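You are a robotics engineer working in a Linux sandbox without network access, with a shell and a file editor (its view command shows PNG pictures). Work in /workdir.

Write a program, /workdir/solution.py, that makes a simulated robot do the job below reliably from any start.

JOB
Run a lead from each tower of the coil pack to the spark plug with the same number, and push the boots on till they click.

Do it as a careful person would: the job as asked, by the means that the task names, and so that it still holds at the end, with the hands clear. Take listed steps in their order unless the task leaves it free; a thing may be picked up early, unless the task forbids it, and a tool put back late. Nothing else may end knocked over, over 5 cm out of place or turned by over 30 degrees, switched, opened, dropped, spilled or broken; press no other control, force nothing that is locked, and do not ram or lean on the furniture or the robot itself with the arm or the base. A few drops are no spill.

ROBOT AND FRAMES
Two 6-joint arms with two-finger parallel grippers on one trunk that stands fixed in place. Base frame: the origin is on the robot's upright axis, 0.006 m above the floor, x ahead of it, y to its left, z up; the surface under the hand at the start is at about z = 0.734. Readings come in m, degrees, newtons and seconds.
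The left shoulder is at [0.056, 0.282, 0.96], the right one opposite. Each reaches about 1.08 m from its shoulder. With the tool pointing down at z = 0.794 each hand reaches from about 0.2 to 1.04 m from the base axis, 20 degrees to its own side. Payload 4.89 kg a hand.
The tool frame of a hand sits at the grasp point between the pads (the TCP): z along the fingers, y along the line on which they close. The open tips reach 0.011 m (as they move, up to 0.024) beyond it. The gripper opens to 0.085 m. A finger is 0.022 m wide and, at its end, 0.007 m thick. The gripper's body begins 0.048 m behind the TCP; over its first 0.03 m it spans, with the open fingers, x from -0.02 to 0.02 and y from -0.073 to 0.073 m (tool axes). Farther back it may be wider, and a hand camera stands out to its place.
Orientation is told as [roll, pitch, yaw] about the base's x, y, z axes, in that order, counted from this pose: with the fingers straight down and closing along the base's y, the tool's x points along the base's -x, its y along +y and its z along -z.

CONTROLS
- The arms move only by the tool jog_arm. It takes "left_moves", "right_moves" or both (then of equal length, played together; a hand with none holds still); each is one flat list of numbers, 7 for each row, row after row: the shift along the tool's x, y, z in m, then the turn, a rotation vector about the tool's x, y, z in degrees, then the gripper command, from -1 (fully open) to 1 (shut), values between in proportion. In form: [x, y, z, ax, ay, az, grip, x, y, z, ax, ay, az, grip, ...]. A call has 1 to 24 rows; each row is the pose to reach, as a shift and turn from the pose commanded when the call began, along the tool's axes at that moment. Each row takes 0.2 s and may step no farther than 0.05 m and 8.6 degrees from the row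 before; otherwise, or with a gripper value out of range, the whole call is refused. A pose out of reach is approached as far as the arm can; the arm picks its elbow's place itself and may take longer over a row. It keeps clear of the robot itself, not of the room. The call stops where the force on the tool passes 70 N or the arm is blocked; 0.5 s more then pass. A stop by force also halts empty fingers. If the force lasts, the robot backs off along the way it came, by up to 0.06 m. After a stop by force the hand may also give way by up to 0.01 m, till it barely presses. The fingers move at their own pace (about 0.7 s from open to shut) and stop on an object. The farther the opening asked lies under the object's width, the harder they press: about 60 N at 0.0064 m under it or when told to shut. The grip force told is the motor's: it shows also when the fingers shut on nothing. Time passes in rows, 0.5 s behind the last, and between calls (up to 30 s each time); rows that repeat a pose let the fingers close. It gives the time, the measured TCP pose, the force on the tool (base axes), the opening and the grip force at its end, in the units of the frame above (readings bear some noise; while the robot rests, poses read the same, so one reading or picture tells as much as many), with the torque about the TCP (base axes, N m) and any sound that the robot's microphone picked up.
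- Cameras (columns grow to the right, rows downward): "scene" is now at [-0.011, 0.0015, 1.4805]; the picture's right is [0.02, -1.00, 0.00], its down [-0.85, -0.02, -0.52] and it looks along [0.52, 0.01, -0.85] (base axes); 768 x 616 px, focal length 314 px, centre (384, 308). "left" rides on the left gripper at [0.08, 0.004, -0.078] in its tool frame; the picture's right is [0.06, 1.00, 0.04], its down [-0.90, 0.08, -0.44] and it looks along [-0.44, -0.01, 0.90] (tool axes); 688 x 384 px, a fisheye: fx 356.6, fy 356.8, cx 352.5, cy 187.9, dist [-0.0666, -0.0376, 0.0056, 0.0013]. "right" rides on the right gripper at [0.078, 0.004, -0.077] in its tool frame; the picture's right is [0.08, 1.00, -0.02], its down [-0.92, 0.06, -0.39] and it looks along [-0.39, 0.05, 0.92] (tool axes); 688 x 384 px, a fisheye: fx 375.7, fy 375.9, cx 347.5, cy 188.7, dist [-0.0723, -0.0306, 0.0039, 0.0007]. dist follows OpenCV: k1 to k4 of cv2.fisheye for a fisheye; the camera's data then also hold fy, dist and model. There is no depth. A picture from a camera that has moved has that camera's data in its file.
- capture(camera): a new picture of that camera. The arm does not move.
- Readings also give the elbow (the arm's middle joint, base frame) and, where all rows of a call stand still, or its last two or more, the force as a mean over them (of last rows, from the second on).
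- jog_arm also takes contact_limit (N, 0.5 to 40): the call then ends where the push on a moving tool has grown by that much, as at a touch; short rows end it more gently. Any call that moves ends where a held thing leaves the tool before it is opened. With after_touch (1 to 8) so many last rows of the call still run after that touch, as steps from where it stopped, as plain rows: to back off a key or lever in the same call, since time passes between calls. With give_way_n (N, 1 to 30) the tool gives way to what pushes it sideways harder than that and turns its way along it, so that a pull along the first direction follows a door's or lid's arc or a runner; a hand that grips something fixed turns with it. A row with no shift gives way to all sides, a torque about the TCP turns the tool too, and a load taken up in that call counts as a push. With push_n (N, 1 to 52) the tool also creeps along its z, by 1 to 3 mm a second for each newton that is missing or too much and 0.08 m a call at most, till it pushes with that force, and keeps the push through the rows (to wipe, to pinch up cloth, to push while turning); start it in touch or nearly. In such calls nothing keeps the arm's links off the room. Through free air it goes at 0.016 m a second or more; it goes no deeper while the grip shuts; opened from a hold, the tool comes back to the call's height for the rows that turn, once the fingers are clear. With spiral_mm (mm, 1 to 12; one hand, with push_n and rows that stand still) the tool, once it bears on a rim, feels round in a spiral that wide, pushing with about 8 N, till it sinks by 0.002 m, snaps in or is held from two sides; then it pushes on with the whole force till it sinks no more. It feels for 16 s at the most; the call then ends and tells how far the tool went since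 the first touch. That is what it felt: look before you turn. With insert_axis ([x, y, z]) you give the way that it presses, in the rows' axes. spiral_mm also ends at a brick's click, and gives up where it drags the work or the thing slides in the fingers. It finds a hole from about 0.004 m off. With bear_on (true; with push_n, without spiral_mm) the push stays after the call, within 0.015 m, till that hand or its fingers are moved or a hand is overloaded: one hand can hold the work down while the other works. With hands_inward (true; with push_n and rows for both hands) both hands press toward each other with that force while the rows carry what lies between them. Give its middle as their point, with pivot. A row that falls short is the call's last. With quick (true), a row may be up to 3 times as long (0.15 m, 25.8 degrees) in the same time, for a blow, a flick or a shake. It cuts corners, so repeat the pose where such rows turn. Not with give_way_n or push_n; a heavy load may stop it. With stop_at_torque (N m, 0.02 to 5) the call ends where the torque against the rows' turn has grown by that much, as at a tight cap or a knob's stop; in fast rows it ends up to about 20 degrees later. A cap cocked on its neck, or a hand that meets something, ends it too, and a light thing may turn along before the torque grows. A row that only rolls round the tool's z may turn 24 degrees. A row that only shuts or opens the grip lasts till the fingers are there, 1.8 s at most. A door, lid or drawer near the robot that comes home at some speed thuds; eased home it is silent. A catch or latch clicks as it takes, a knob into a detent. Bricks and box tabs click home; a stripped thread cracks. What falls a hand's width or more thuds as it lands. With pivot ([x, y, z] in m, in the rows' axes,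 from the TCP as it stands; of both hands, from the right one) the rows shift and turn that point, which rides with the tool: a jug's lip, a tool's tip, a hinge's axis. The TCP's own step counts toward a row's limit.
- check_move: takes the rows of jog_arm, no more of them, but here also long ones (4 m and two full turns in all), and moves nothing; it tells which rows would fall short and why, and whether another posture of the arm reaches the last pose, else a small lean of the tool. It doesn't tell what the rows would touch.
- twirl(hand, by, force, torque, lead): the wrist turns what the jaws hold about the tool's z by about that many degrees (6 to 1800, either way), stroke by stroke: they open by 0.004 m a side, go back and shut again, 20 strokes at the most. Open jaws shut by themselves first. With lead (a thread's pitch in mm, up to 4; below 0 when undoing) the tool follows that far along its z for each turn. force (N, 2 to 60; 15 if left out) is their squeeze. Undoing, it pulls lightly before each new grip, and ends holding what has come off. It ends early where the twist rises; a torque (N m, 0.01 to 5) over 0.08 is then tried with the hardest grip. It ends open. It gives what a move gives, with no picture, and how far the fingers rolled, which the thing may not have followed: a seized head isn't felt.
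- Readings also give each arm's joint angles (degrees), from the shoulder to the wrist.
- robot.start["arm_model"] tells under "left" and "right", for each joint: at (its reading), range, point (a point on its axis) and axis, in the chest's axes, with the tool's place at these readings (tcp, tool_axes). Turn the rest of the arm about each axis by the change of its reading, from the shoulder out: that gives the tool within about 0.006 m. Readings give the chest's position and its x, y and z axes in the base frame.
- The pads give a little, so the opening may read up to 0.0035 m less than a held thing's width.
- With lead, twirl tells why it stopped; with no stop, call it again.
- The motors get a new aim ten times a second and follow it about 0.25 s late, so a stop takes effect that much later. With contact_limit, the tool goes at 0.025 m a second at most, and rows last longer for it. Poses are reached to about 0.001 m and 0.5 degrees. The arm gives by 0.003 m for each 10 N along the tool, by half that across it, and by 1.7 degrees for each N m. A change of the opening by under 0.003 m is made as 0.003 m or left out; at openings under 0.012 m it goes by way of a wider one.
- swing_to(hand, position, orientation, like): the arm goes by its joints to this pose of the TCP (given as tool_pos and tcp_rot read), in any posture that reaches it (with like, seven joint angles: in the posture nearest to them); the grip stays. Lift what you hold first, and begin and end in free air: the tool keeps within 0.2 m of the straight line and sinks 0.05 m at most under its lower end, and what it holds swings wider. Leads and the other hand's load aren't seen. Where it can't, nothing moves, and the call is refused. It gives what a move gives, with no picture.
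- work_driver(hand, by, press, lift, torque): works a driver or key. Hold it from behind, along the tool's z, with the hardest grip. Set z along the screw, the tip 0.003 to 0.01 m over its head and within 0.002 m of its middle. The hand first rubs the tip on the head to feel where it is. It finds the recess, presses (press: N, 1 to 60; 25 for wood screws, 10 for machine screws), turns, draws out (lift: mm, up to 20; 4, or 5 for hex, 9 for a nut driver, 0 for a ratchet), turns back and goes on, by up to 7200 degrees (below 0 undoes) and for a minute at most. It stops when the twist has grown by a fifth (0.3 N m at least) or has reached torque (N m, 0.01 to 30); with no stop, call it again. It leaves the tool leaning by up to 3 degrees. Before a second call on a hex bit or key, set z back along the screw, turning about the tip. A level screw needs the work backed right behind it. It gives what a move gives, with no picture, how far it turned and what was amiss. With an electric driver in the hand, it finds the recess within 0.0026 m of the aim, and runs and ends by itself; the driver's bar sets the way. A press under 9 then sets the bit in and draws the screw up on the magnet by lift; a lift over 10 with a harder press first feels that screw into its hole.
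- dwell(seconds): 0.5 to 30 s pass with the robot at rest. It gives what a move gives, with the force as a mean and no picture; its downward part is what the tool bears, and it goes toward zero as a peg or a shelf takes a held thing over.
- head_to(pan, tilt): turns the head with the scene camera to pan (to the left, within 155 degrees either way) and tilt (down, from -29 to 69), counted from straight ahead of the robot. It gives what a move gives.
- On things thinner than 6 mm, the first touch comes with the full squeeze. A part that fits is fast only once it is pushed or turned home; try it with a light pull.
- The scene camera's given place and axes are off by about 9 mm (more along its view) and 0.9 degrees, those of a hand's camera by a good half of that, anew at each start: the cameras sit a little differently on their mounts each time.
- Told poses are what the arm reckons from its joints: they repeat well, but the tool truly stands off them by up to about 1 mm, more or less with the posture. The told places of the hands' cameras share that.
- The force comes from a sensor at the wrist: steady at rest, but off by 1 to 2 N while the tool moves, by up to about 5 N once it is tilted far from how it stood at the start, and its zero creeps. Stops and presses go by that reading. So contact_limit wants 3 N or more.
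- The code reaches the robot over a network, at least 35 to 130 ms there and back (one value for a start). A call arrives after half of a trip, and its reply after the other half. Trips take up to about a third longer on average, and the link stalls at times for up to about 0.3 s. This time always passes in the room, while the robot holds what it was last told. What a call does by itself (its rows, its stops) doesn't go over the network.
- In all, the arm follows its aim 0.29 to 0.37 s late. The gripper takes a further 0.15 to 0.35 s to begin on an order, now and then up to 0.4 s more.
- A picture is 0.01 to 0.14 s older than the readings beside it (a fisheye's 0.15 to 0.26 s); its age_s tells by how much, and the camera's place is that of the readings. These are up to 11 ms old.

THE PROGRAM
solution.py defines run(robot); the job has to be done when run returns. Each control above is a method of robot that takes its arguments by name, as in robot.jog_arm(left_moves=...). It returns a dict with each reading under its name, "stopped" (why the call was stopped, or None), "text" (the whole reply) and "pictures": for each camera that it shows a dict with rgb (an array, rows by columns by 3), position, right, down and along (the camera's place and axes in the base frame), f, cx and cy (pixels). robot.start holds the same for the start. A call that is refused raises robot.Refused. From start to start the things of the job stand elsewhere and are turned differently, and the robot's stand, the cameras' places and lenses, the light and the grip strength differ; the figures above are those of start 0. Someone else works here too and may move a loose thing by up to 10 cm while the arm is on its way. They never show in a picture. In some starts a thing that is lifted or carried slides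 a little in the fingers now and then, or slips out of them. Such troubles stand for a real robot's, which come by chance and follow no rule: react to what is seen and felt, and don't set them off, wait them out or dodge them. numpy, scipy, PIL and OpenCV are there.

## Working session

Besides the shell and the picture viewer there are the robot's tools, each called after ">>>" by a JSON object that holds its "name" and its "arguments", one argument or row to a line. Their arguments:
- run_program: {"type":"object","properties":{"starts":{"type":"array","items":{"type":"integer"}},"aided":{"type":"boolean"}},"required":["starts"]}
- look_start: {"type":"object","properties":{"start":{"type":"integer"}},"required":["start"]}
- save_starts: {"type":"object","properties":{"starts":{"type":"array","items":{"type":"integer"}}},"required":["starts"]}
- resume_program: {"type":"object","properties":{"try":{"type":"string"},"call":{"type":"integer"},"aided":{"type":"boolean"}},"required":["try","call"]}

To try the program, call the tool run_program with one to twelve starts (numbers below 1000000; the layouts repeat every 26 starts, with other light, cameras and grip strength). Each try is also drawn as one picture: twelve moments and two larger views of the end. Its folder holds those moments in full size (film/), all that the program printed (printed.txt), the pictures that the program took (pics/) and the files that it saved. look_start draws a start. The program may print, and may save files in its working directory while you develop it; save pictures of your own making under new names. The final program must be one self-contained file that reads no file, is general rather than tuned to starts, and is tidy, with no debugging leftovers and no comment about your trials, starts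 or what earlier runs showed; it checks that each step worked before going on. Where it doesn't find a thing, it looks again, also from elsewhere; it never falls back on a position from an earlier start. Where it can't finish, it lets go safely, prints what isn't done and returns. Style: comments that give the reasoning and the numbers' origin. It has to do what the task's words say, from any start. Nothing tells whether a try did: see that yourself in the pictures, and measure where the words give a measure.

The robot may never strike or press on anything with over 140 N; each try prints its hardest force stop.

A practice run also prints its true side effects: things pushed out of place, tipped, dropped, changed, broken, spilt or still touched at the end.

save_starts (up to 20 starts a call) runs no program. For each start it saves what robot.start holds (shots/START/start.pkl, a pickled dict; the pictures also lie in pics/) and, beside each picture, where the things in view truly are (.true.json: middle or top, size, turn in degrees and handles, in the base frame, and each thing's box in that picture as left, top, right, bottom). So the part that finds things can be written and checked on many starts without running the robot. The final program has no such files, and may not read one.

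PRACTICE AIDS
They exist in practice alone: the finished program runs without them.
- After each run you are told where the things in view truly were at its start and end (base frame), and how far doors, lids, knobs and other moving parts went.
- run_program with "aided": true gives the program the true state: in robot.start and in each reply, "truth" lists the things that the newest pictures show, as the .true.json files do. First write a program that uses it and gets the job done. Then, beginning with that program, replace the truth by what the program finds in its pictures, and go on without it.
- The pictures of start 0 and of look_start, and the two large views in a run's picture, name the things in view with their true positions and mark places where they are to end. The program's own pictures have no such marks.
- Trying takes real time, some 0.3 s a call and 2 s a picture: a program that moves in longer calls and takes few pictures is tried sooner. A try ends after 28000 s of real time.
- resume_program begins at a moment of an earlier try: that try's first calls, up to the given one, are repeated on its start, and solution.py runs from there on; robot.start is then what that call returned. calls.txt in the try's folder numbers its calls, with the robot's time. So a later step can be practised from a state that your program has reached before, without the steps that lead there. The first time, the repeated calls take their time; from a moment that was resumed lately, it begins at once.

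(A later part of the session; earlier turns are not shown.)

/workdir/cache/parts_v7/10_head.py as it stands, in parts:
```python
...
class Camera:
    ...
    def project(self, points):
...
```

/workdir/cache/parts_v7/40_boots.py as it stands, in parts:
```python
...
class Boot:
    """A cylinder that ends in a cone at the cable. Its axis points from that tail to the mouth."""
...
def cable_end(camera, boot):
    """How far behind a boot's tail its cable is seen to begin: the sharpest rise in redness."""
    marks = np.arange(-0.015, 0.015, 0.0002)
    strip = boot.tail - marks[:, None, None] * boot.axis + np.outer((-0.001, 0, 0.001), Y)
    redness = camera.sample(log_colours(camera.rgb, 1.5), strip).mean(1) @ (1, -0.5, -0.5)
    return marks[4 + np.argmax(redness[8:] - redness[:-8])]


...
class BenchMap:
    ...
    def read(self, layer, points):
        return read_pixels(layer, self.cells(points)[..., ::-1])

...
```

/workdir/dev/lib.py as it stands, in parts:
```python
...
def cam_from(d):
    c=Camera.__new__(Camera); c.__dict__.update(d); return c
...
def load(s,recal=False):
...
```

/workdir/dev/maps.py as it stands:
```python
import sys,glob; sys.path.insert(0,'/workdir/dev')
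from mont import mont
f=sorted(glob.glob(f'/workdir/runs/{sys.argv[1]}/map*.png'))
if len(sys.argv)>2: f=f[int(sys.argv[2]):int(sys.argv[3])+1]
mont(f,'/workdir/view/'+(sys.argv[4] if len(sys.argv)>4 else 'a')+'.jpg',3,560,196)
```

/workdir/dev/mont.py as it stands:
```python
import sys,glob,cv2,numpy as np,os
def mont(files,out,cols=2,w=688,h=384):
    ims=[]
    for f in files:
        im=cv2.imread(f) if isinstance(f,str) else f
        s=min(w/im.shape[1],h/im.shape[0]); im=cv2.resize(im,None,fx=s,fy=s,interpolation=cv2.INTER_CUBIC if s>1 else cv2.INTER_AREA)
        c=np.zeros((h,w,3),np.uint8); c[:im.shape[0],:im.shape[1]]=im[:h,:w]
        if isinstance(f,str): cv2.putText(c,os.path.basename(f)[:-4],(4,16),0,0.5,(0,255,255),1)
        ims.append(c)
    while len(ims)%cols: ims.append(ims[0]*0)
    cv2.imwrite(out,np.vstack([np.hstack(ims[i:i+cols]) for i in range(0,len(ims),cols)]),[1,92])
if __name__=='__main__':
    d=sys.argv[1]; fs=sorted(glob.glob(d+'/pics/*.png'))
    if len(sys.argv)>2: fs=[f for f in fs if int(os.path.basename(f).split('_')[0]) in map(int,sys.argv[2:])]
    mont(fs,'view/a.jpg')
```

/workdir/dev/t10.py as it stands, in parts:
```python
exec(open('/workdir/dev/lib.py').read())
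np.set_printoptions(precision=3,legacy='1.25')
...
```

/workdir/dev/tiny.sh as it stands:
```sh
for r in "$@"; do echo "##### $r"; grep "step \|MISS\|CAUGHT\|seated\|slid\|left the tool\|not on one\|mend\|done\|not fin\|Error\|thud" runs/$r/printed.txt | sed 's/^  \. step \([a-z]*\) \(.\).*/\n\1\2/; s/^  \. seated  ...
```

View /workdir/runs/031_start139/film.png

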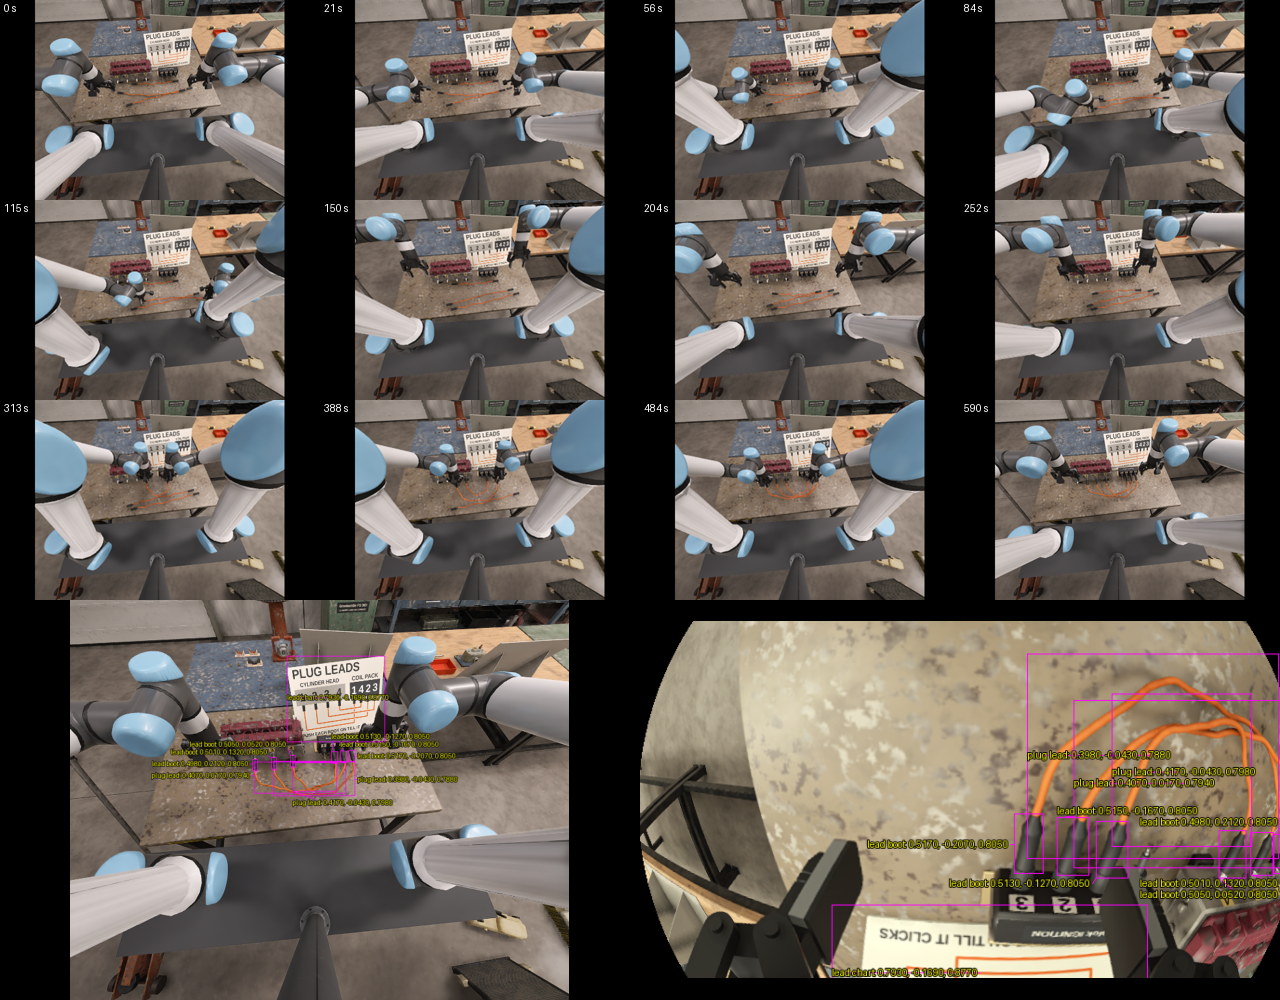

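```bash
cd /workdir && for r in 031_start144 031_start146 031_start152; do echo "## $r"; grep -B7 "MISS" runs/$r/printed.txt | grep -v " L \|plans\|moves" | sed 's/array//g' | cut -c1-330; done
```

```text
## 031_start144
  . step hoist 3 [('r', ([-0.206, -0.295,  0.011]), -115, [], False)] [(([-0.179, -0.546]), -85)] 98
  . REPLY 106.2 stopped in row 7 (right hand): the force on the tool changed by as much as was asked; the commanded pose now l [] [('right', ([-0.2057, -0.2957,  0.0421]), ([-0.1, -0.6,  0.5]), 0.0156)]
  . MOVE FAILED 106.2 [('right', ([-0.2056, -0.2955,  0.0285]), ([ 0.   , -0.   ,  0.014,  0.3  ,  0.1  ,  0.   ]))]
  . MISS ['right']
--
  . step hoist 3 [('r', ([-0.206, -0.295,  0.011]), -115, [], False)] [(([-0.179, -0.546]), -84)] 98
  . REPLY 139.5 stopped in row 6 (right hand): the force on the tool changed by as much as was asked; the commanded pose now l [] [('right', ([-0.2054, -0.2949,  0.0421]), ([-0.1, -0. ,  2. ]), 0.016)]
  . MOVE FAILED 139.5 [('right', ([-0.2057, -0.2954,  0.0282]), ([-0.001, -0.   ,  0.014,  0.   , -0.2  , -0.201]))]
  . MISS ['right']
--
  . step hoist 0 [('r', ([-0.196, -0.324,  0.012]), -87, [], True)] [(([-0.28 , -0.341]), -91)] 74
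  . hover right [ 0.0001 -0.0004 -0.0001] 0.9
  . REPLY 219.0 stopped in row 8 (right hand): the force on the tool changed by as much as was asked; the commanded pose now l [] [('right', ([-0.1961, -0.3245,  0.0411]), ([0.4, 0.4, 2.7]), 0.0252)]
  . MOVE FAILED 219.0 [('right', ([-0.1961, -0.3244,  0.0287]), ([ 0.   ,  0.   ,  0.012, -0.3  ,  0.   ,  0.058]))]
  . MISS ['right']
## 031_start146
  . step carry 0 [('l', ([-0.111,  0.228,  0.009]), 100, [], True), ('r', ([-0.201, -0.286,  0.009]), -115, [], True)] [(([-0.127,  0.07 ]), 94), (([-0.091, -0.45 ]), -86)] 94
  . hover left [-0.0002  0.0004  0.    ] 0.98
  . hover right [0.0001 0.0005 0.    ] 0.88
  . REPLY 393.4 stopped in row 11 (right hand): the force on the tool changed by as much as was asked; the commanded pose now  [] [('left', ([-0.111 ,  0.2274,  0.0288]), ([ 0.6, -0.4,  0.3]), 0.0249), ('right', ([-0.2012, -0.2856,  0.0307]), ([-0.5,  0.2,  2.1]), 0.0252)]
  . MOVE FAILED 393.4 [('left', ([-0.1112,  0.228 ,  0.0263]), ([-0.001,  0.   ,  0.002,  0.   ,  0.   , -0.118])), ('right', ([-0.2013, -0.2855,  0.0264]), ([ 0.   , -0.   ,  0.004, -0.1  ,  0.1  , -0.028]))]
  . MISS ['right']
## 031_start152
  . step carry 1 [('l', ([-0.122,  0.353,  0.009]), 60, [], True), ('r', ([-0.199,  0.058,  0.004]), -106, [], False)] [(([-0.257,  0.048]), 89), (([-0.257, -0.256]), -98)] 90
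  . hover left [-0.0001 -0.0002  0.    ] 0.92
  . REPLY 411.7 stopped in row 11 (right hand): the force on the tool changed by as much as was asked; the commanded pose now  [] [('left', ([-0.1226,  0.3522,  0.0279]), ([0.1, 0.3, 0.3]), 0.0243), ('right', ([-0.1998,  0.0587,  0.0293]), ([-0.2,  0.5,  2.3]), 0.0156)]
  . MOVE FAILED 411.7 [('left', ([-0.1222,  0.3526,  0.0264]), ([-0.001, -0.   ,  0.001,  0.3  , -0.1  ,  0.075])), ('right', ([-0.1993,  0.0584,  0.0245]), ([-0.   ,  0.001,  0.005, -0.   ,  0.1  , -0.13 ]))]
  . MISS ['right']
```

```bash
cd /workdir && python3 dev/maps.py 031_start144 0 11 && grep "moves\|plans\|step" runs/031_start144/printed.txt | sed 's/array//g' | cut -c1-220 | head -30
```

```text
  . plans [(3, 0, False, [], []), (0, 0, True, [3], []), (1, 0, True, [3], []), (2, 0, True, [3], [])]
  . moves [(0.24, 3, 'drag'), (0.194, 3, 'drag')]
  . step drag 3 [('r', ([-0.076, -0.223,  0.004]), -90, [], False)] [(([-0.17 , -0.223]), -90)] 90
  . plans [(0, 1, False, [3], [3]), (1, 1, True, [0, 3], []), (2, 1, True, [0, 3], []), (3, 0, False, [0, 3], [])]
  . moves [(0.29, 3, 'drag'), (0.111, 3, 'hoist')]
  . step hoist 3 [('r', ([-0.206, -0.295,  0.011]), -115, [], False)] [(([-0.179, -0.546]), -85)] 98
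  . plans [(0, 2, False, [3], [3]), (1, 2, True, [3, 0], []), (2, 2, True, [3, 0], []), (3, 0, False, [3, 0], [])]
  . moves [(0.223, 3, 'hoist'), (0.181, 3, 'hoist')]
  . step hoist 3 [('r', ([-0.206, -0.295,  0.011]), -115, [], False)] [(([-0.179, -0.546]), -84)] 98
  . plans [(2, 3, False, [3], [3]), (0, 3, True, [2, 3], []), (1, 3, True, [2, 3], []), (3, 0, False, [2, 3], [])]
  . moves [(0.223, 3, 'drag'), (0.239, 3, 'drag')]
  . step drag 3 [('l', ([-0.098, -0.057,  0.004]), 71, [], False)] [(([-0.17 , -0.057]), 71)] 90
  . plans [(3, 4, False, [0], [0]), (1, 4, True, [3, 0], []), (2, 4, True, [3, 0], []), (0, 0, False, [3, 0], [])]
  . moves [(0.292, 0, 'hoist')]
  . step hoist 0 [('r', ([-0.196, -0.324,  0.012]), -87, [], True)] [(([-0.28 , -0.341]), -91)] 74
  . plans [(3, 5, False, [0], [0]), (1, 5, True, [3, 0], []), (2, 5, True, [3, 0], []), (0, 1, False, [3, 0], [])]
  . moves [(0.216, 0, 'carry'), (0.206, 0, 'hoist'), (0.356, 0, 'hoist')]
  . step hoist 0 [('l', ([-0.123,  0.036,  0.017]), 64, [], True)] [(([-0.191,  0.332]), 74)] 90
  . plans [(0, 6, True, [], []), (2, 6, True, [], []), (1, 0, False, [], []), (3, 6, False, [1], [1])]
  . step fit 0 [('l', ([-0.15 ,  0.179,  0.01 ]), 98, [], True), ('r', ([-0.223, -0.343,  0.009]), -110, [], True)]
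  . plans [(2, 7, False, [], []), (1, 7, True, [2], []), (0, 1, False, [2], [])]
  . moves [(0.124, 2, 'hoist')]
  . step hoist 2 [('r', ([-0.251, -0.38 ,  0.009]), -93, [], True)] [(([-0.114, -0.527]), -83)] 98
  . plans [(0, 0, True, [], []), (1, 2, False, [], []), (2, 8, True, [1], [1])]
  . step fit 0 [('l', ([-0.198,  0.002,  0.01 ]), 94, [], True), ('r', ([-0.141, -0.53 ,  0.009]), -78, [], True)]
  . plans [(0, 3, False, [], []), (1, 9, True, [0], [0])]
  . moves [(0.061, 0, 'hoist')]
  . step hoist 0 [('l', ([-0.196,  0.332,  0.01 ]), 75, [], True)] [(([-0.165,  0.355]), 82)] 82
  . plans [(0, 0, True, [], []), (1, 10, True, [0], [])]
  . step fit 0 [('l', ([-0.165,  0.357,  0.01 ]), 82, [], True), ('r', ([-0.212, -0.017,  0.009]), -97, [], True)]
```

View /workdir/view/a.jpg

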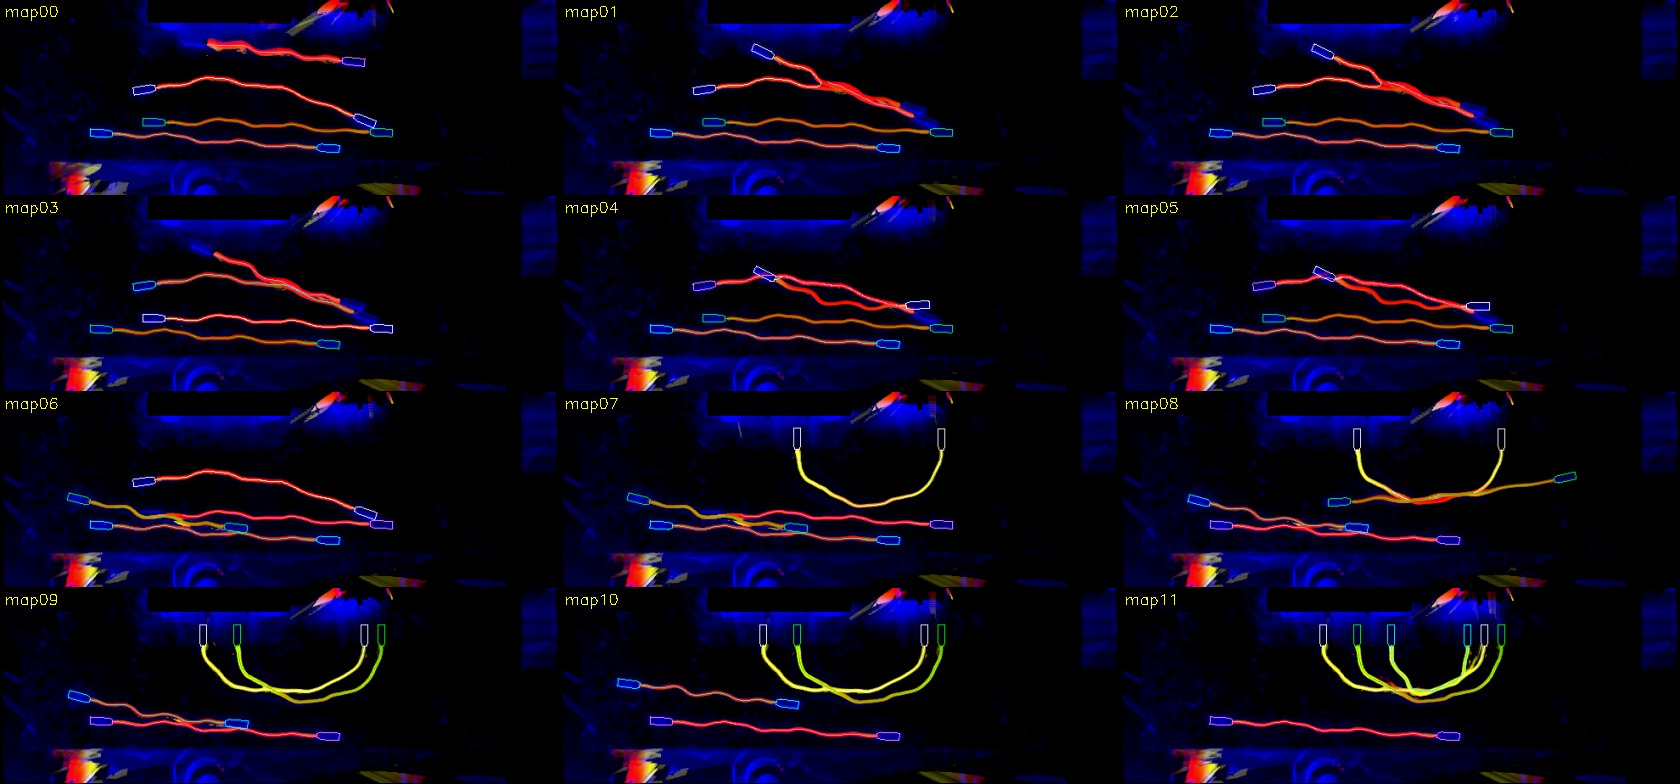

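>>> {"name": "run_program", "arguments": {
  "starts": [131,132,133,134,135,136,137,138]
}}

```text
start 131: the program ran to its end; ended at 493 s after 413 calls; force stops 0; side effects: none; picture: runs/032_start131/film.png
truly, at the start (base frame, m): plug lead middle [0.348, 0.025, 0.753]; lead boot middle [0.418, 0.28, 0.757], turned 159.0 degrees; lead boot middle [0.303, -0.236, 0.757], turned -3.0 degrees; plug lead middle [0.399, -0.102, 0.753]; lead boot middle [0.472, 0.153, 0.757], turned 161.0 degrees; lead boot middle [0.355, -0.362, 0.757], turned 176.0 degrees; plug lead middle [0.579, -0.006, 0.753]; lead boot middle [0.573, 0.257, 0.757], turned -173.0 degrees; lead boot middle [0.557, -0.27, 0.757], turned 172.0 degrees; plug lead middle [0.516, -0.173, 0.753]; lead boot middle [0.539, 0.011, 0.757], turned -8.0 degrees; lead boot middle [0.505, -0.358, 0.757], turned 177.0 degrees; lead chart middle [0.77, -0.395, 0.89], turned -112.0 degrees
truly, at the end (base frame, m): plug lead middle [0.483, -0.052, 0.801]; lead boot middle [0.615, 0.116, 0.808], turned -50.0 degrees; lead boot middle [0.544, -0.257, 0.808], turned 119.0 degrees; plug lead middle [0.499, 0.026, 0.798]; lead boot middle [0.631, 0.194, 0.808], turned 34.0 degrees; lead boot middle [0.559, -0.178, 0.808], turned 66.0 degrees; plug lead middle [0.461, -0.11, 0.79]; lead boot middle [0.601, 0.037, 0.808], turned -133.0 degrees; lead boot middle [0.537, -0.296, 0.809], turned 10.0 degrees; plug lead middle [0.479, -0.114, 0.796]; lead boot middle [0.586, -0.041, 0.808], turned -58.0 degrees; lead boot middle [0.552, -0.218, 0.808], turned 175.0 degrees
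                                                                                                                                                                                                                                                                                                                                                                                                                                                                                                                                                                                                                                                                                                                                                                                                                                                                                                                                                                                                                                                                                                                                                                                                                                                                                                                                                                                                                                                                                                                                                                                                                                                                                                                                                                                                                                                                                                                                                                                                                                                                                                                                                                                                                                                                                                                                                                                                                                                                                                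                                                                                                  .

start 132: the program ran to its end; ended at 559 s after 441 calls; force stops 0; side effects: none; picture: runs/032_start132/film.png
truly, at the start (base frame, m): plug lead middle [0.423, 0.044, 0.737]; lead boot middle [0.403, 0.305, 0.741], turned -166.0 degrees; lead boot middle [0.38, -0.215, 0.741], turned -17.0 degrees; plug lead middle [0.467, -0.101, 0.739]; lead boot middle [0.384, 0.147, 0.742], turned -132.0 degrees; lead boot middle [0.498, -0.363, 0.741], turned 0.0 degrees; plug lead middle [0.567, -0.188, 0.737]; lead boot middle [0.543, 0.076, 0.741], turned -177.0 degrees; lead boot middle [0.601, -0.451, 0.741], turned 2.0 degrees; plug lead middle [0.593, -0.07, 0.737]; lead boot middle [0.619, 0.113, 0.741], turned -12.0 degrees; lead boot middle [0.6, -0.249, 0.741], turned 5.0 degrees
truly, at the end (base frame, m): plug lead middle [0.534, -0.031, 0.78]; lead boot middle [0.633, 0.159, 0.792], turned -38.0 degrees; lead boot middle [0.63, -0.221, 0.792], turned -95.0 degrees; plug lead middle [0.534, -0.112, 0.774]; lead boot middle [0.632, 0.078, 0.792], turned 88.0 degrees; lead boot middle [0.629, -0.301, 0.792], turned 92.0 degrees; plug lead middle [0.523, -0.172, 0.767]; lead boot middle [0.632, -0.001, 0.792], turned 30.0 degrees; lead boot middle [0.628, -0.341, 0.792], turned -121.0 degrees; plug lead middle [0.54, -0.171, 0.779]; lead boot middle [0.631, -0.081, 0.792], turned -71.0 degrees; lead boot middle [0.629, -0.261, 0.792], turned -167.0 degrees
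                                                                                                                                                                                                                                                                                                                                                                                                                                                                                                                                                                                                                                                                                                                                                                                                                                                                                                                                                                                                                                                                                                                                                                                                                                                                                                                                                                                                                                                                                                                                                                                                                                                                                                                                                                                                                                                                                                                                                                                                                                                                                                                                                                                                                                                                                                                                                                                                                                                                                                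                                                                                                  .

start 133: the program ran to its end; ended at 560 s after 452 calls; force stops 0; side effects: none; picture: runs/032_start133/film.png
truly, at the start (base frame, m): plug lead middle [0.469, -0.096, 0.744]; lead boot middle [0.404, 0.159, 0.748], turned -162.0 degrees; lead boot middle [0.48, -0.359, 0.748], turned -5.0 degrees; plug lead middle [0.493, -0.022, 0.744]; lead boot middle [0.423, 0.235, 0.748], turned -166.0 degrees; lead boot middle [0.562, -0.279, 0.748], turned 19.0 degrees; plug lead middle [0.541, -0.098, 0.746]; lead boot middle [0.469, 0.156, 0.748], turned -168.0 degrees; lead boot middle [0.664, -0.33, 0.748], turned 35.0 degrees; plug lead middle [0.708, -0.144, 0.744]; lead boot middle [0.592, 0.001, 0.748], turned 53.0 degrees; lead boot middle [0.796, -0.304, 0.748], turned -172.0 degrees; lead chart middle [0.998, -0.287, 0.881], turned -77.0 degrees
truly, at the end (base frame, m): plug lead middle [0.58, -0.082, 0.784]; lead boot middle [0.629, 0.126, 0.799], turned 118.0 degrees; lead boot middle [0.718, -0.243, 0.799], turned 27.0 degrees; plug lead middle [0.559, -0.005, 0.79]; lead boot middle [0.611, 0.204, 0.799], turned 115.0 degrees; lead boot middle [0.699, -0.165, 0.799], turned 80.0 degrees; plug lead middle [0.582, -0.143, 0.776]; lead boot middle [0.648, 0.049, 0.799], turned 104.0 degrees; lead boot middle [0.727, -0.282, 0.798], turned 107.0 degrees; plug lead middle [0.6, -0.143, 0.789]; lead boot middle [0.667, -0.029, 0.799], turned 54.0 degrees; lead boot middle [0.709, -0.204, 0.799], turned -78.0 degrees
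                                                                                                                                                                                                                                                                                                                                                                                                                                                                                                                                                                                                                                                                                                                                                                                                                                                                                                                                                                                                                                                                                                                                                                                                                                                                                                                                                                                                                                                                                                                                                                                                                                                                                                                                                                                                                                                                                                                                                                                                                                                                                                                                                                                                                                                                                                                                                                                                                                                                                                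                                                                                                  .

start 134: the program ran to its end; ended at 761 s after 559 calls; force stops 0; side effects: none; picture: runs/032_start134/film.png
truly, at the start (base frame, m): plug lead middle [0.497, 0.118, 0.748]; lead boot middle [0.576, 0.364, 0.75], turned 152.0 degrees; lead boot middle [0.383, -0.117, 0.752], turned -98.0 degrees; plug lead middle [0.451, -0.037, 0.746]; lead boot middle [0.5, 0.224, 0.75], turned 169.0 degrees; lead boot middle [0.402, -0.297, 0.75], turned -7.0 degrees; plug lead middle [0.509, -0.116, 0.746]; lead boot middle [0.613, 0.119, 0.75], turned -36.0 degrees; lead boot middle [0.508, -0.37, 0.75], turned -168.0 degrees; plug lead middle [0.644, -0.224, 0.746]; lead boot middle [0.646, -0.041, 0.75], turned -177.0 degrees; lead boot middle [0.603, -0.403, 0.75], turned -19.0 degrees; lead chart middle [0.821, -0.446, 0.87], turned -98.0 degrees
truly, at the end (base frame, m): plug lead middle [0.506, -0.14, 0.778]; lead boot middle [0.635, 0.018, 0.801], turned 61.0 degrees; lead boot middle [0.59, -0.319, 0.801], turned 98.0 degrees; plug lead middle [0.534, 0.0, 0.788]; lead boot middle [0.656, 0.176, 0.802], turned -99.0 degrees; lead boot middle [0.606, -0.2, 0.801], turned 163.0 degrees; plug lead middle [0.523, -0.079, 0.792]; lead boot middle [0.646, 0.097, 0.801], turned 54.0 degrees; lead boot middle [0.595, -0.279, 0.801], turned -130.0 degrees; plug lead middle [0.522, -0.14, 0.786]; lead boot middle [0.624, -0.062, 0.801], turned -70.0 degrees; lead boot middle [0.6, -0.24, 0.801], turned -116.0 degrees
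                                                                                                                                                                                                                                                                                                                                                                                                                                                                                                                                                                                                                                                                                                                                                                                                                                                                                                                                                                                                                                                                                                                                                                                                                                                                                                                                                                                                                                                                                                                                                                                                                                                                                                                                                                                                                                                                                                                                                                                                                                                                                                                                                                                                                                                                                                                                                                                                                                                                                                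                                                                                                  .

start 135: the program ran to its end; ended at 725 s after 520 calls; force stops 0; side effects: none; picture: runs/032_start135/film.png
truly, at the start (base frame, m): plug lead middle [0.327, -0.114, 0.74]; lead boot middle [0.451, 0.105, 0.744], turned -54.0 degrees; lead boot middle [0.294, -0.369, 0.744], turned -167.0 degrees; plug lead middle [0.405, -0.322, 0.739]; lead boot middle [0.404, -0.056, 0.744], turned 175.0 degrees; lead boot middle [0.442, -0.584, 0.744], turned -169.0 degrees; plug lead middle [0.527, -0.106, 0.739]; lead boot middle [0.552, 0.159, 0.744], turned 174.0 degrees; lead boot middle [0.503, -0.371, 0.744], turned 0.0 degrees; plug lead middle [0.483, -0.192, 0.742]; lead boot middle [0.594, -0.044, 0.744], turned -47.0 degrees; lead boot middle [0.42, -0.363, 0.744], turned 175.0 degrees; lead chart middle [0.764, -0.515, 0.863], turned -102.0 degrees
truly, at the end (base frame, m): plug lead middle [0.445, -0.157, 0.787]; lead boot middle [0.577, 0.012, 0.795], turned 88.0 degrees; lead boot middle [0.502, -0.36, 0.794], turned 86.0 degrees; plug lead middle [0.426, -0.234, 0.78]; lead boot middle [0.561, -0.067, 0.795], turned 93.0 degrees; lead boot middle [0.486, -0.438, 0.795], turned 58.0 degrees; plug lead middle [0.403, -0.291, 0.772]; lead boot middle [0.545, -0.145, 0.794], turned -93.0 degrees; lead boot middle [0.478, -0.478, 0.795], turned -97.0 degrees; plug lead middle [0.42, -0.296, 0.785]; lead boot middle [0.529, -0.223, 0.794], turned -90.0 degrees; lead boot middle [0.494, -0.399, 0.795], turned 70.0 degrees
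                                                                                                                                                                                                                                                                                                                                                                                                                                                                                                                                                                                                                                                                                                                                                                                                                                                                                                                                                                                                                                                                                                                                                                                                                                                                                                                                                                                                                                                                                                                                                                                                                                                                                                                                                                                                                                                                                                                                                                                                                                                                                                                                                                                                                                                                                                                                                                                                                                                                                                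                                                                                                  .

start 136: the program ran to its end; ended at 1164 s after 765 calls; force stops 0; side effects: none; picture: runs/032_start136/film.png
truly, at the start (base frame, m): plug lead middle [0.485, 0.152, 0.754]; lead boot middle [0.403, 0.404, 0.751], turned -166.0 degrees; lead boot middle [0.595, -0.089, 0.751], turned 24.0 degrees; plug lead middle [0.514, -0.007, 0.75]; lead boot middle [0.519, 0.258, 0.751], turned -177.0 degrees; lead boot middle [0.504, -0.272, 0.751], turned -2.0 degrees; plug lead middle [0.495, 0.03, 0.75]; lead boot middle [0.404, 0.274, 0.752], turned -164.0 degrees; lead boot middle [0.54, -0.213, 0.751], turned -31.0 degrees; plug lead middle [0.473, -0.361, 0.748]; lead boot middle [0.474, -0.547, 0.752], turned 10.0 degrees; lead boot middle [0.47, -0.176, 0.751], turned -179.0 degrees; lead chart middle [0.806, -0.293, 0.879], turned -99.0 degrees
truly, at the end (base frame, m): plug lead middle [0.443, -0.084, 0.779]; lead boot middle [0.548, 0.089, 0.802], turned -5.0 degrees; lead boot middle [0.554, -0.25, 0.802], turned 174.0 degrees; plug lead middle [0.452, 0.057, 0.788]; lead boot middle [0.544, 0.249, 0.802], turned 65.0 degrees; lead boot middle [0.552, -0.13, 0.803], turned -92.0 degrees; plug lead middle [0.454, -0.021, 0.787]; lead boot middle [0.546, 0.169, 0.802], turned 90.0 degrees; lead boot middle [0.553, -0.21, 0.802], turned 92.0 degrees; plug lead middle [0.46, -0.085, 0.79]; lead boot middle [0.553, -0.17, 0.802], turned 77.0 degrees; lead boot middle [0.549, 0.01, 0.802], turned -174.0 degrees
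                                                                                                                                                                                                                                                                                                                                                                                                                                                                                                                                                                                                                                                                                                                                                                                                                                                                                                                                                                                                                                                                                                                                                                                                                                                                                                                                                                                                                                                                                                                                                                                                                                                                                                                                                                                                                                                                                                                                                                                                                                                                                                                                                                                                                                                                                                                                                                                                                                                                                                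                                                                                                  .

start 137: the program ran to its end; ended at 513 s after 411 calls; force stops 0; side effects: none; picture: runs/032_start137/film.png
truly, at the start (base frame, m): plug lead middle [0.512, 0.041, 0.754]; lead boot middle [0.469, 0.305, 0.758], turned 12.0 degrees; lead boot middle [0.549, -0.223, 0.758], turned 6.0 degrees; plug lead middle [0.485, -0.058, 0.754]; lead boot middle [0.401, 0.19, 0.758], turned -150.0 degrees; lead boot middle [0.488, -0.319, 0.758], turned -11.0 degrees; plug lead middle [0.557, -0.01, 0.757]; lead boot middle [0.453, 0.236, 0.759], turned 15.0 degrees; lead boot middle [0.669, -0.251, 0.758], turned -148.0 degrees; plug lead middle [0.635, -0.11, 0.754]; lead boot middle [0.581, 0.064, 0.758], turned -154.0 degrees; lead boot middle [0.629, -0.294, 0.758], turned -8.0 degrees
truly, at the end (base frame, m): plug lead middle [0.57, -0.133, 0.787]; lead boot middle [0.644, 0.056, 0.809], turned -88.0 degrees; lead boot middle [0.711, -0.277, 0.809], turned 109.0 degrees; plug lead middle [0.568, -0.072, 0.799]; lead boot middle [0.628, 0.134, 0.808], turned 92.0 degrees; lead boot middle [0.703, -0.238, 0.809], turned 126.0 degrees; plug lead middle [0.553, 0.006, 0.796]; lead boot middle [0.612, 0.212, 0.809], turned -76.0 degrees; lead boot middle [0.687, -0.159, 0.809], turned 158.0 degrees; plug lead middle [0.587, -0.13, 0.794]; lead boot middle [0.66, -0.023, 0.809], turned 69.0 degrees; lead boot middle [0.695, -0.199, 0.809], turned 137.0 degrees
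                                                                                                                                                                                                                                                                                                                                                                                                                                                                                                                                                                                                                                                                                                                                                                                                                                                                                                                                                                                                                                                                                                                                                                                                                                                                                                                                                                                                                                                                                                                                                                                                                                                                                                                                                                                                                                                                                                                                                                                                                                                                                                                                                                                                                                                                                                                                                                                                                                                                                                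                                                                                                  .

start 138: the program ran to its end; ended at 1430 s after 898 calls; force stops 0; side effects: none; picture: runs/032_start138/film.png
truly, at the start (base frame, m): plug lead middle [0.476, -0.055, 0.752]; lead boot middle [0.521, 0.193, 0.752], turned -30.0 degrees; lead boot middle [0.568, -0.284, 0.753], turned -131.0 degrees; plug lead middle [0.473, -0.117, 0.748]; lead boot middle [0.373, 0.125, 0.752], turned -154.0 degrees; lead boot middle [0.493, -0.374, 0.752], turned -12.0 degrees; plug lead middle [0.521, -0.133, 0.748]; lead boot middle [0.426, 0.11, 0.752], turned -149.0 degrees; lead boot middle [0.545, -0.393, 0.752], turned -2.0 degrees; plug lead middle [0.591, -0.039, 0.748]; lead boot middle [0.58, 0.146, 0.752], turned 6.0 degrees; lead boot middle [0.626, -0.221, 0.752], turned 15.0 degrees
truly, at the end (base frame, m): plug lead middle [0.512, -0.069, 0.796]; lead boot middle [0.578, 0.135, 0.803], turned 110.0 degrees; lead boot middle [0.641, -0.239, 0.803], turned -150.0 degrees; plug lead middle [0.499, 0.011, 0.794]; lead boot middle [0.565, 0.214, 0.803], turned 101.0 degrees; lead boot middle [0.628, -0.16, 0.803], turned 98.0 degrees; plug lead middle [0.511, -0.13, 0.783]; lead boot middle [0.592, 0.056, 0.803], turned -84.0 degrees; lead boot middle [0.648, -0.278, 0.803], turned -77.0 degrees; plug lead middle [0.529, -0.126, 0.79]; lead boot middle [0.605, -0.022, 0.803], turned -78.0 degrees; lead boot middle [0.635, -0.199, 0.803], turned -82.0 degrees
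                                                                                                                                                                                                                                                                                                                                                                                                                                                                                                                                                                                                                                                                                                                                                                                                                                                                                                                                                                                                                                                                                                                                                                                                                                                                                                                                                                                                                                                                                                                                                                                                                                                                                                                                                                                                                                                                                                                                                                                                                                                                                                                                                                                                                                                                                                                                                                                                                                                                                                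                                                                                                  .
```

```bash
cd /workdir && sh dev/tiny.sh $(cd runs; ls -d 032*); ls runs/032_start131 | head -30
```

```text
##### 032_start131
 carry2 | fit3 l1:23N/30.9 r1:22N/30.4 | fit2 l1:21N/30.3 r1:18N/29.6 | fit0 l1:20N/29.9 r1:20N/30.2 | fit0 l1:21N/30.8 r1:21N/30.1 done: all four leads are clicked on at both ends 
##### 032_start132
 drag1 | carry0 | fit1 l1:16N/30.6 r1:15N/33.8 | fit0 l1:17N/30.2 r1:17N/30.2 | fit0 l1:15N/30.9 r1:15N/28.7 | fit0 l1:15N/29.6 r1:14N/29.5 done: all four leads are clicked on at both ends 
##### 032_start133
 carry3 | fit2 l1:39N/28.5 r1:21N/28.2 | fit0 l1:21N/29.7 r1:23N/28.3 | fit0 l1:21N/30.1 r1:21N/28.7 | carry0 | fit0 l1:19N/29.8 r1:29N/28.8 done: all four leads are clicked on at both ends 
##### 032_start134
 carry1 | drag0 | carry0 | fit2 l1:25N/29.3 r1:33N/29.3 | fit2 l1:31N/30.1 r1:27N/29.5 | carry0 MISS ['right'] | hoist1 | fit0 l1:25N/30.2 r1:29N/29.5 | fit0 l1:26N/30.6 r1:29N/29.8 done: all four leads are clicked on at both ends 
##### 032_start135
 drag3 | hoist0 | carry1 | fit3 l1:26N/28.1 r1:23N/28.4 | fit2 l1:27N/28.0 r1:20N/28.0 | fit1 l1:26N/28.4 r1:38N/28.5 | carry0 | fit0 l1:14N/27.7 r1:22N/27.5 done: all four leads are clicked on at both ends 
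##### 032_start136
 carry3 | carry1 | carry0 | fit2 l1:15N/28.8 r1:13N/28.9 | fit2 l1:11N/29.8 r1:17N/29.6 | hoist0 | carry1 | fit1 l1:15N/29.8 r1:16N/30.1 | fit0 SLID | fit0 SLID | fit0 SLID | fit0 SLID | fit0 l1:35N/30.0 r1:42N/29.3 done: all four leads are clicked on at both ends 
##### 032_start137
 carry2 | fit1 l1:22N/27.5 r1:27N/28.2 | fit2 l1:30N/28.4 r1:28N/28.4 | fit0 l1:20N/27.7 r1:20N/28.3 | fit0 l1:25N/27.9 r1:23N/28.0 done: all four leads are clicked on at both ends 
##### 032_start138
 drag0 | hoist0 | fit3 l1:15N/29.1 r1:13N/29.2 | hoist0 | carry1 | hoist2 | drag2 MISS ['right'] | drag2 | hoist1 | hoist2 | carry0 | fit1 l1:15N/27.0 r1:16N/29.0 | hoist1 | hoist1 | hoist1 | hoist0 | fit0 l1:22N/28.4 r1:32N/29.0 | fit0 l1:15N/28.3 r1:14N/28.8 done: all four leads are clicked on at both ends 
calls.txt
film
film.png
hand.pkl
map00.png
map01.png
map02.png
map03.png
map04.png
map05.png
pics
printed.txt
solution.py
start.pkl
survey00.pkl
survey01.pkl
survey02.pkl
survey03.pkl
survey04.pkl
survey05.pkl
```

```bash
cd /workdir && grep "in hand\|shift\|slid\|step fit\|widths\|REPLY\|seated" runs/032_start136/printed.txt | tail -42 | sed 's/array//g' | cut -c1-200; python3 dev/maps.py 032_start138 0 17;  grep "moves\|step" runs/032_start138/printed.txt | sed 's/array//g' | cut -c1-200
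```

```text
  . REPLY 662.0 None ['heard: snap'] [('left', ([-0.0444,  0.1202,  0.0773]), ([-8.8, -0.6, -1.9]), 0.0177)]
  . seated left 1 15 29.8 [ 0.5   0.19 -3.    0.08  0.09 -0.01]
  . REPLY 674.4 None ['heard: snap'] [('right', ([-0.0435, -0.2596,  0.0756]), ([-11. ,   1.3,  -1.2]), 0.0172)]
  . seated right 1 16 30.1 [-5.82 -0.98  0.1   0.02  0.17  0.01]
  . step fit 0 [('l', ([-0.229,  0.21 ,  0.01 ]), 72, [], True), ('r', ([-0.262, -0.308,  0.009]), -111, [], True)]
  . widths [0.0177, 0.0177] [([ 1.0079,  0.3796, -0.1   ]), ([0.6202, 0.9876, 0.2   ])]
  . in hand left [0.0001 0.0001 0.0178] [-0.9998  0.0032  0.02  ] 0.977 1.0
  . in hand right [-0.0007 -0.0004  0.0169] [-1.      0.0006 -0.0005] 0.973 0.96
  . shift left 1.6
  . shift right -2.0
a boot has slid in the fingers
  . step fit 0 [('l', ([-0.216,  0.228,  0.009]), 76, [], True), ('r', ([-0.252, -0.297,  0.009]), -105, [], True)]
  . widths [0.0177, 0.0177] [([ 0.6958, -0.2142, -0.1   ]), ([ 0.0122,  0.5999, -0.1   ])]
  . in hand left [-0.0008  0.0002  0.017 ] [-0.9997  0.002   0.0225] 0.98 1.0
  . in hand right [-0.0002 -0.0004  0.0177] [-0.9997  0.0009  0.0239] 0.974 0.96
  . shift left 0.4
  . shift right -1.8
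a boot has slid in the fingers
  . step fit 0 [('l', ([-0.182,  0.22 ,  0.009]), 74, [], True), ('r', ([-0.252, -0.301,  0.009]), -109, [], True)]
  . widths [0.0177, 0.0177] [([0.406 , 0.2918, 0.5   ]), ([0.1101, 0.4979, 0.5   ])]
  . in hand left [0.     0.     0.0176] [-0.9999  0.0048  0.0105] 0.976 0.96
  . in hand right [-0.0012 -0.0004  0.018 ] [-1.     -0.0005  0.0067] 0.973 0.96
  . shift left -0.2
  . shift right -2.0
a boot has slid in the fingers
  . step fit 0 [('l', ([-0.215,  0.242,  0.009]), 78, [], True), ('r', ([-0.25 , -0.283,  0.009]), -104, [], True)]
  . widths [0.0177, 0.0177] [([-0.1101, -0.4979,  0.5   ]), ([0.1122, 0.5978, 0.5   ])]
  . in hand left [-0.0005  0.0004  0.0165] [-0.9997 -0.0037  0.0253] 0.983 1.0
  . in hand right [-0.0005 -0.0003  0.0177] [-0.9997 -0.0011  0.0244] 0.974 0.93
  . shift left -0.2
  . shift right -2.0
a boot has slid in the fingers
  . step fit 0 [('l', ([-0.181,  0.26 ,  0.009]), 74, [], True), ('r', ([-0.25 , -0.261,  0.009]), -108, [], True)]
  . widths [0.0177, 0.0177] [([0.0061, 0.2999, 0.9   ]), ([0.4121, 0.5917, 0.3   ])]
  . in hand left [-0.0002  0.0001  0.0171] [-0.9998  0.0031  0.0207] 0.982 1.0
  . in hand right [ 0.0001 -0.0004  0.0169] [-0.9999  0.0004  0.0108] 0.974 0.93
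  . shift left 1.2
  . shift right 0.2
  . REPLY 1120.0 None ['heard: snap'] [('left', ([-0.0435,  0.0404,  0.0753]), ([-27.2,  -2. ,   1.6]), 0.0177)]
  . seated left 1 35 30.0 [-2.16  1.74  0.4   0.04  0.81 -0.02]
  . REPLY 1136.5 None ['heard: snap'] [('right', ([-0.0423, -0.3394,  0.0746]), ([-32.6,   2.9,   1.2]), 0.0177)]
  . seated right 1 42 29.3 [-2.57  1.65 -1.5  -0.09  0.69  0.05]
  . moves [(0.202, 0, 'drag'), (0.194, 0, 'drag')]
  . step drag 0 [('r', ([-0.068, -0.231,  0.004]), -74, [], False)] [(([-0.17 , -0.231]), -74)] 90
  . moves [(0.123, 0, 'hoist')]
  . step hoist 0 [('l', ([-0.075,  0.029,  0.01 ]), -122, [0, 10, 0], True)] [(([-0.173,  0.348]), -81)] 98
  . step fit 3 [('l', ([-0.174,  0.352,  0.009]), 99, [], True), ('r', ([-0.133, -0.02 ,  0.012]), -84, [], True)]
  . moves [(0.255, 0, 'hoist')]
  . step hoist 0 [('l', ([-0.094,  0.108,  0.009]), 50, [], True)] [(([-0.058,  0.365]), 66)] 74
  . moves [(0.006, 1, 'carry'), (0.104, 1, 'hoist')]
  . step carry 1 [('l', ([-0.058,  0.364,  0.009]), 59, [], True), ('r', ([-0.221, -0.134,  0.009]), -87, [], True)] [(([-0.263,  0.212]), 90), (([-0.263, -0.312]), -90)] 90
  . moves [(0.21, 2, 'hoist'), (0.116, 2, 'hoist')]
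  . step hoist 2 [('r', ([-0.178, -0.408,  0.004]), -90, [], False)] [(([-0.24 , -0.531]), -94)] 86
  . moves [(0.255, 2, 'drag'), (0.314, 2, 'hoist')]
  . step drag 2 [('r', ([-0.22 ,  0.03 ,  0.004]), -3, [], False)] [(([-0.186,  0.03 ]), -3)] 90
  . moves [(0.269, 2, 'drag'), (0.314, 2, 'hoist')]
  . step drag 2 [('r', ([-0.24 ,  0.044,  0.004]), -78, [], False)] [(([-0.186,  0.044]), -78)] 90
  . moves [(0.479, 1, 'hoist'), (0.126, 1, 'hoist')]
  . step hoist 1 [('r', ([-0.229, -0.573,  0.009]), -78, [], True)] [(([-0.215, -0.533]), -88)] 90
  . moves [(0.411, 2, 'hoist'), (0.11, 2, 'hoist')]
  . step hoist 2 [('r', ([-0.165, -0.478,  0.009]), -99, [], True)] [(([-0.063, -0.467]), -82)] 98
  . moves [(0.065, 0, 'carry'), (0.133, 0, 'hoist'), (0.122, 0, 'hoist')]
  . step carry 0 [('l', ([-0.106,  0.043,  0.015]), 101, [-9, 0, 0], True), ('r', ([-0.071, -0.471,  0.013]), -89, [], True)] [(([-0.206,  0.287]), 98), (([-0.131, -0.223]), -82)] 98
  . step fit 1 [('l', ([-0.209,  0.286,  0.011]), 106, [], True), ('r', ([-0.129, -0.233,  0.035]), -87, [], True)]
  . moves [(0.165, 1, 'carry'), (0.383, 1, 'hoist'), (0.125, 1, 'hoist')]
  . step hoist 1 [('r', ([-0.211, -0.533,  0.009]), -89, [], True)] [(([-0.128, -0.419]), -92)] 90
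  . moves [(0.36, 1, 'drag'), (0.318, 1, 'hoist')]
  . step hoist 1 [('r', ([-0.164, -0.363,  0.037]), -113, [], False)] [(([-0.1  , -0.474]), -84)] 98
  . moves [(0.164, 1, 'carry'), (0.36, 1, 'hoist'), (0.124, 1, 'hoist')]
  . step hoist 1 [('r', ([-0.088, -0.529,  0.01 ]), -62, [], True)] [(([-0.128, -0.434]), -83)] 90
  . moves [(0.161, 0, 'carry'), (0.383, 0, 'hoist'), (0.123, 0, 'hoist')]
  . step hoist 0 [('r', ([-0.141, -0.431,  0.009]), -65, [], True)] [(([-0.128, -0.439]), -83)] 90
  . step fit 0 [('l', ([-0.154,  0.08 ,  0.009]), 76, [], True), ('r', ([-0.135, -0.438,  0.009]), -65, [], True)]
  . step fit 0 [('l', ([-0.253,  0.213,  0.009]), 106, [], True), ('r', ([-0.251, -0.311,  0.009]), -104, [], True)]
```

View /workdir/view/a.jpg

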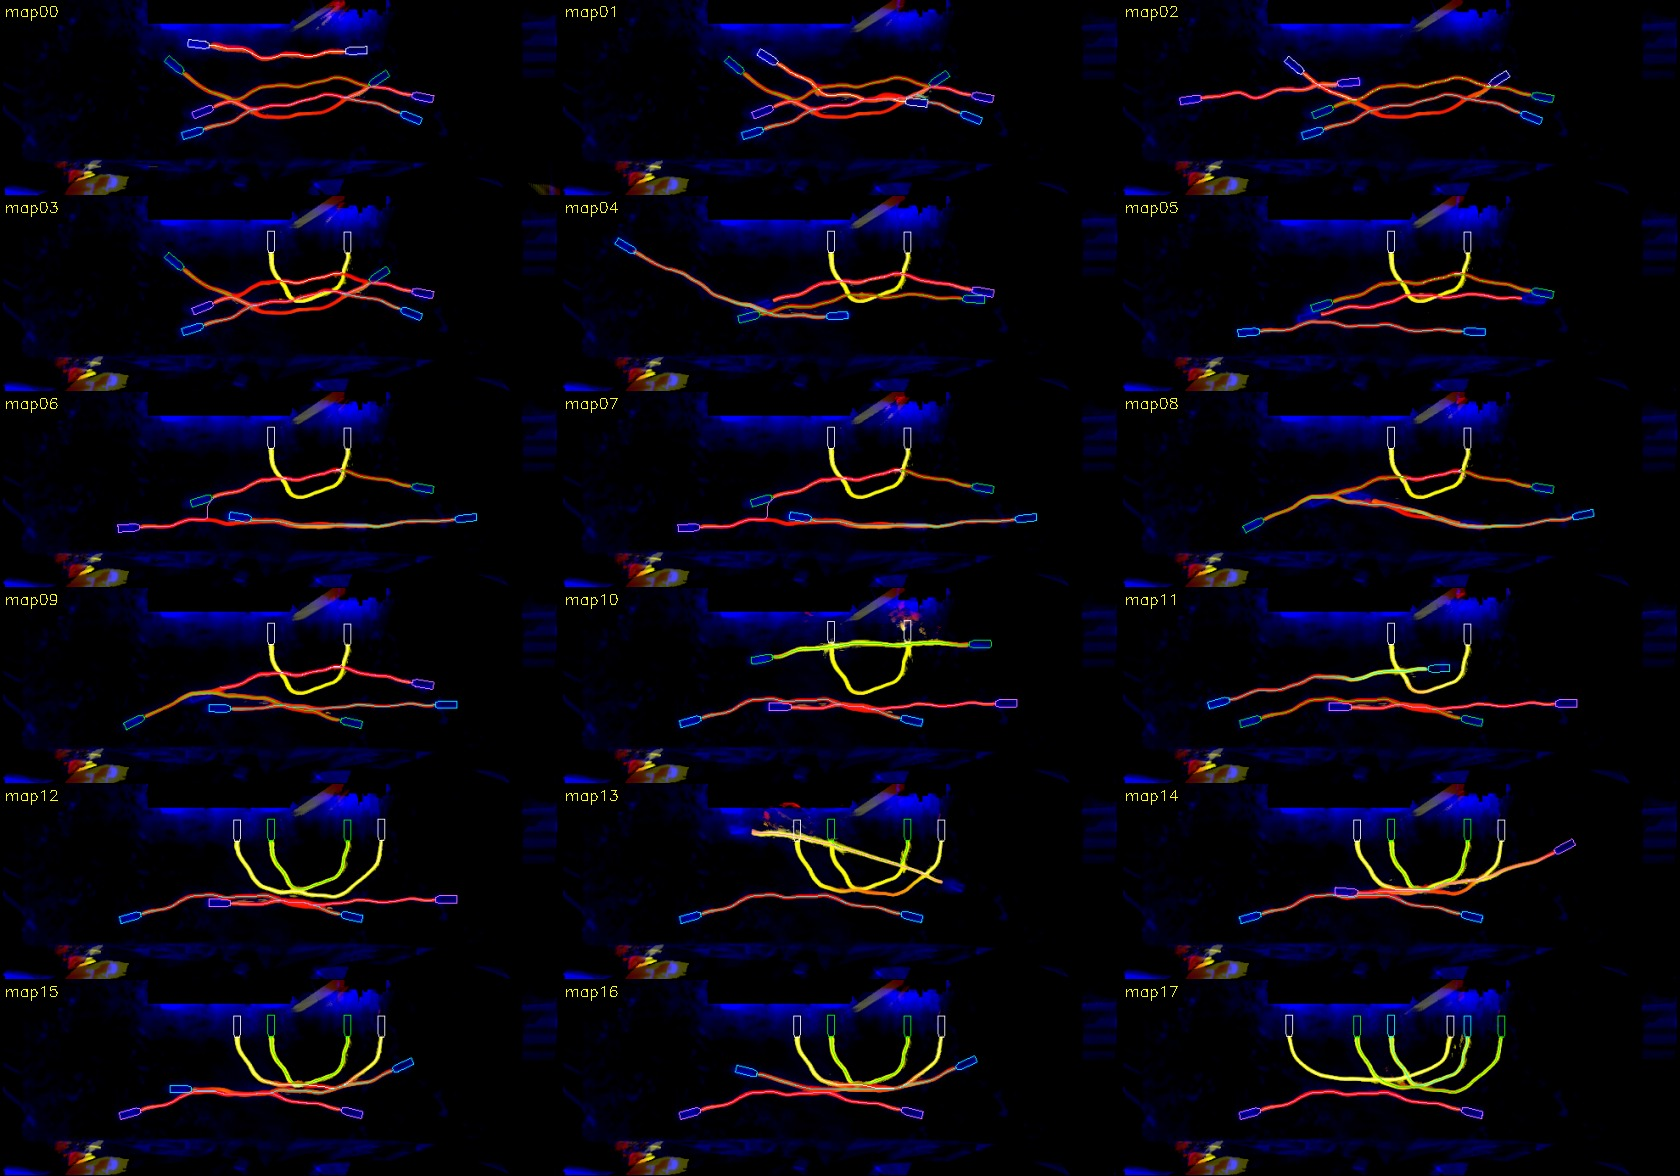

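```bash
cd /workdir && cat runs/0[23]*/printed.txt | grep "\. shift" | awk '{print $4}' | sort -n | uniq -c | awk '{printf "%s:%s ", $2,$1}'; echo; cat > /tmp/v.py <<'E'
exec(open('/workdir/dev/lib.py').read())
H=pickle.load(open('runs/032_start136/hand.pkl','rb')); ims=[]
for k,h in enumerate(H):
    c=cam_from(h['cam'])
    if c.name=='right' and h['time']>690:
        g=h['guess'] or H[k+2]['guess']; b=Boot(*g); u,v=c.project(b.centre).astype(int); im=c.rgb.copy()
        im=cv2.resize(im[max(v-130,0):v+130,u-110:u+110],None,fx=2,fy=2)
        e=cable_end(c,b); p=(c.project(b.tail-e*b.axis)-(u-110,max(v-130,0)))*2
        im=np.ascontiguousarray(im[...,::-1]); cv2.circle(im,p.astype(int),3,(0,255,0),-1); cv2.putText(im,f"{h['time']:.0f} {e*1e3:.1f}",(5,20),0,.7,(0,255,255),2); ims.append(im)
mont(ims,'view/a.jpg',5,330,390)
E
python3 /tmp/v.py
```

```text
-2.2:1 -2.0:3 -1.8:1 -1.4:3 -1.2:3 -1.0:1 -0.8:9 -0.6:23 -0.4:44 -0.2:123 0.0:142 0.2:10 0.4:9 0.6:6 0.8:2 1.0:1 1.2:4 1.6:2 1.8:1 2.2:1 2.4:1 2.8:1 3.8:1 6.0:1 6.6:1 10.0:1 10.4:1 11.0:1 18.0:1 
```

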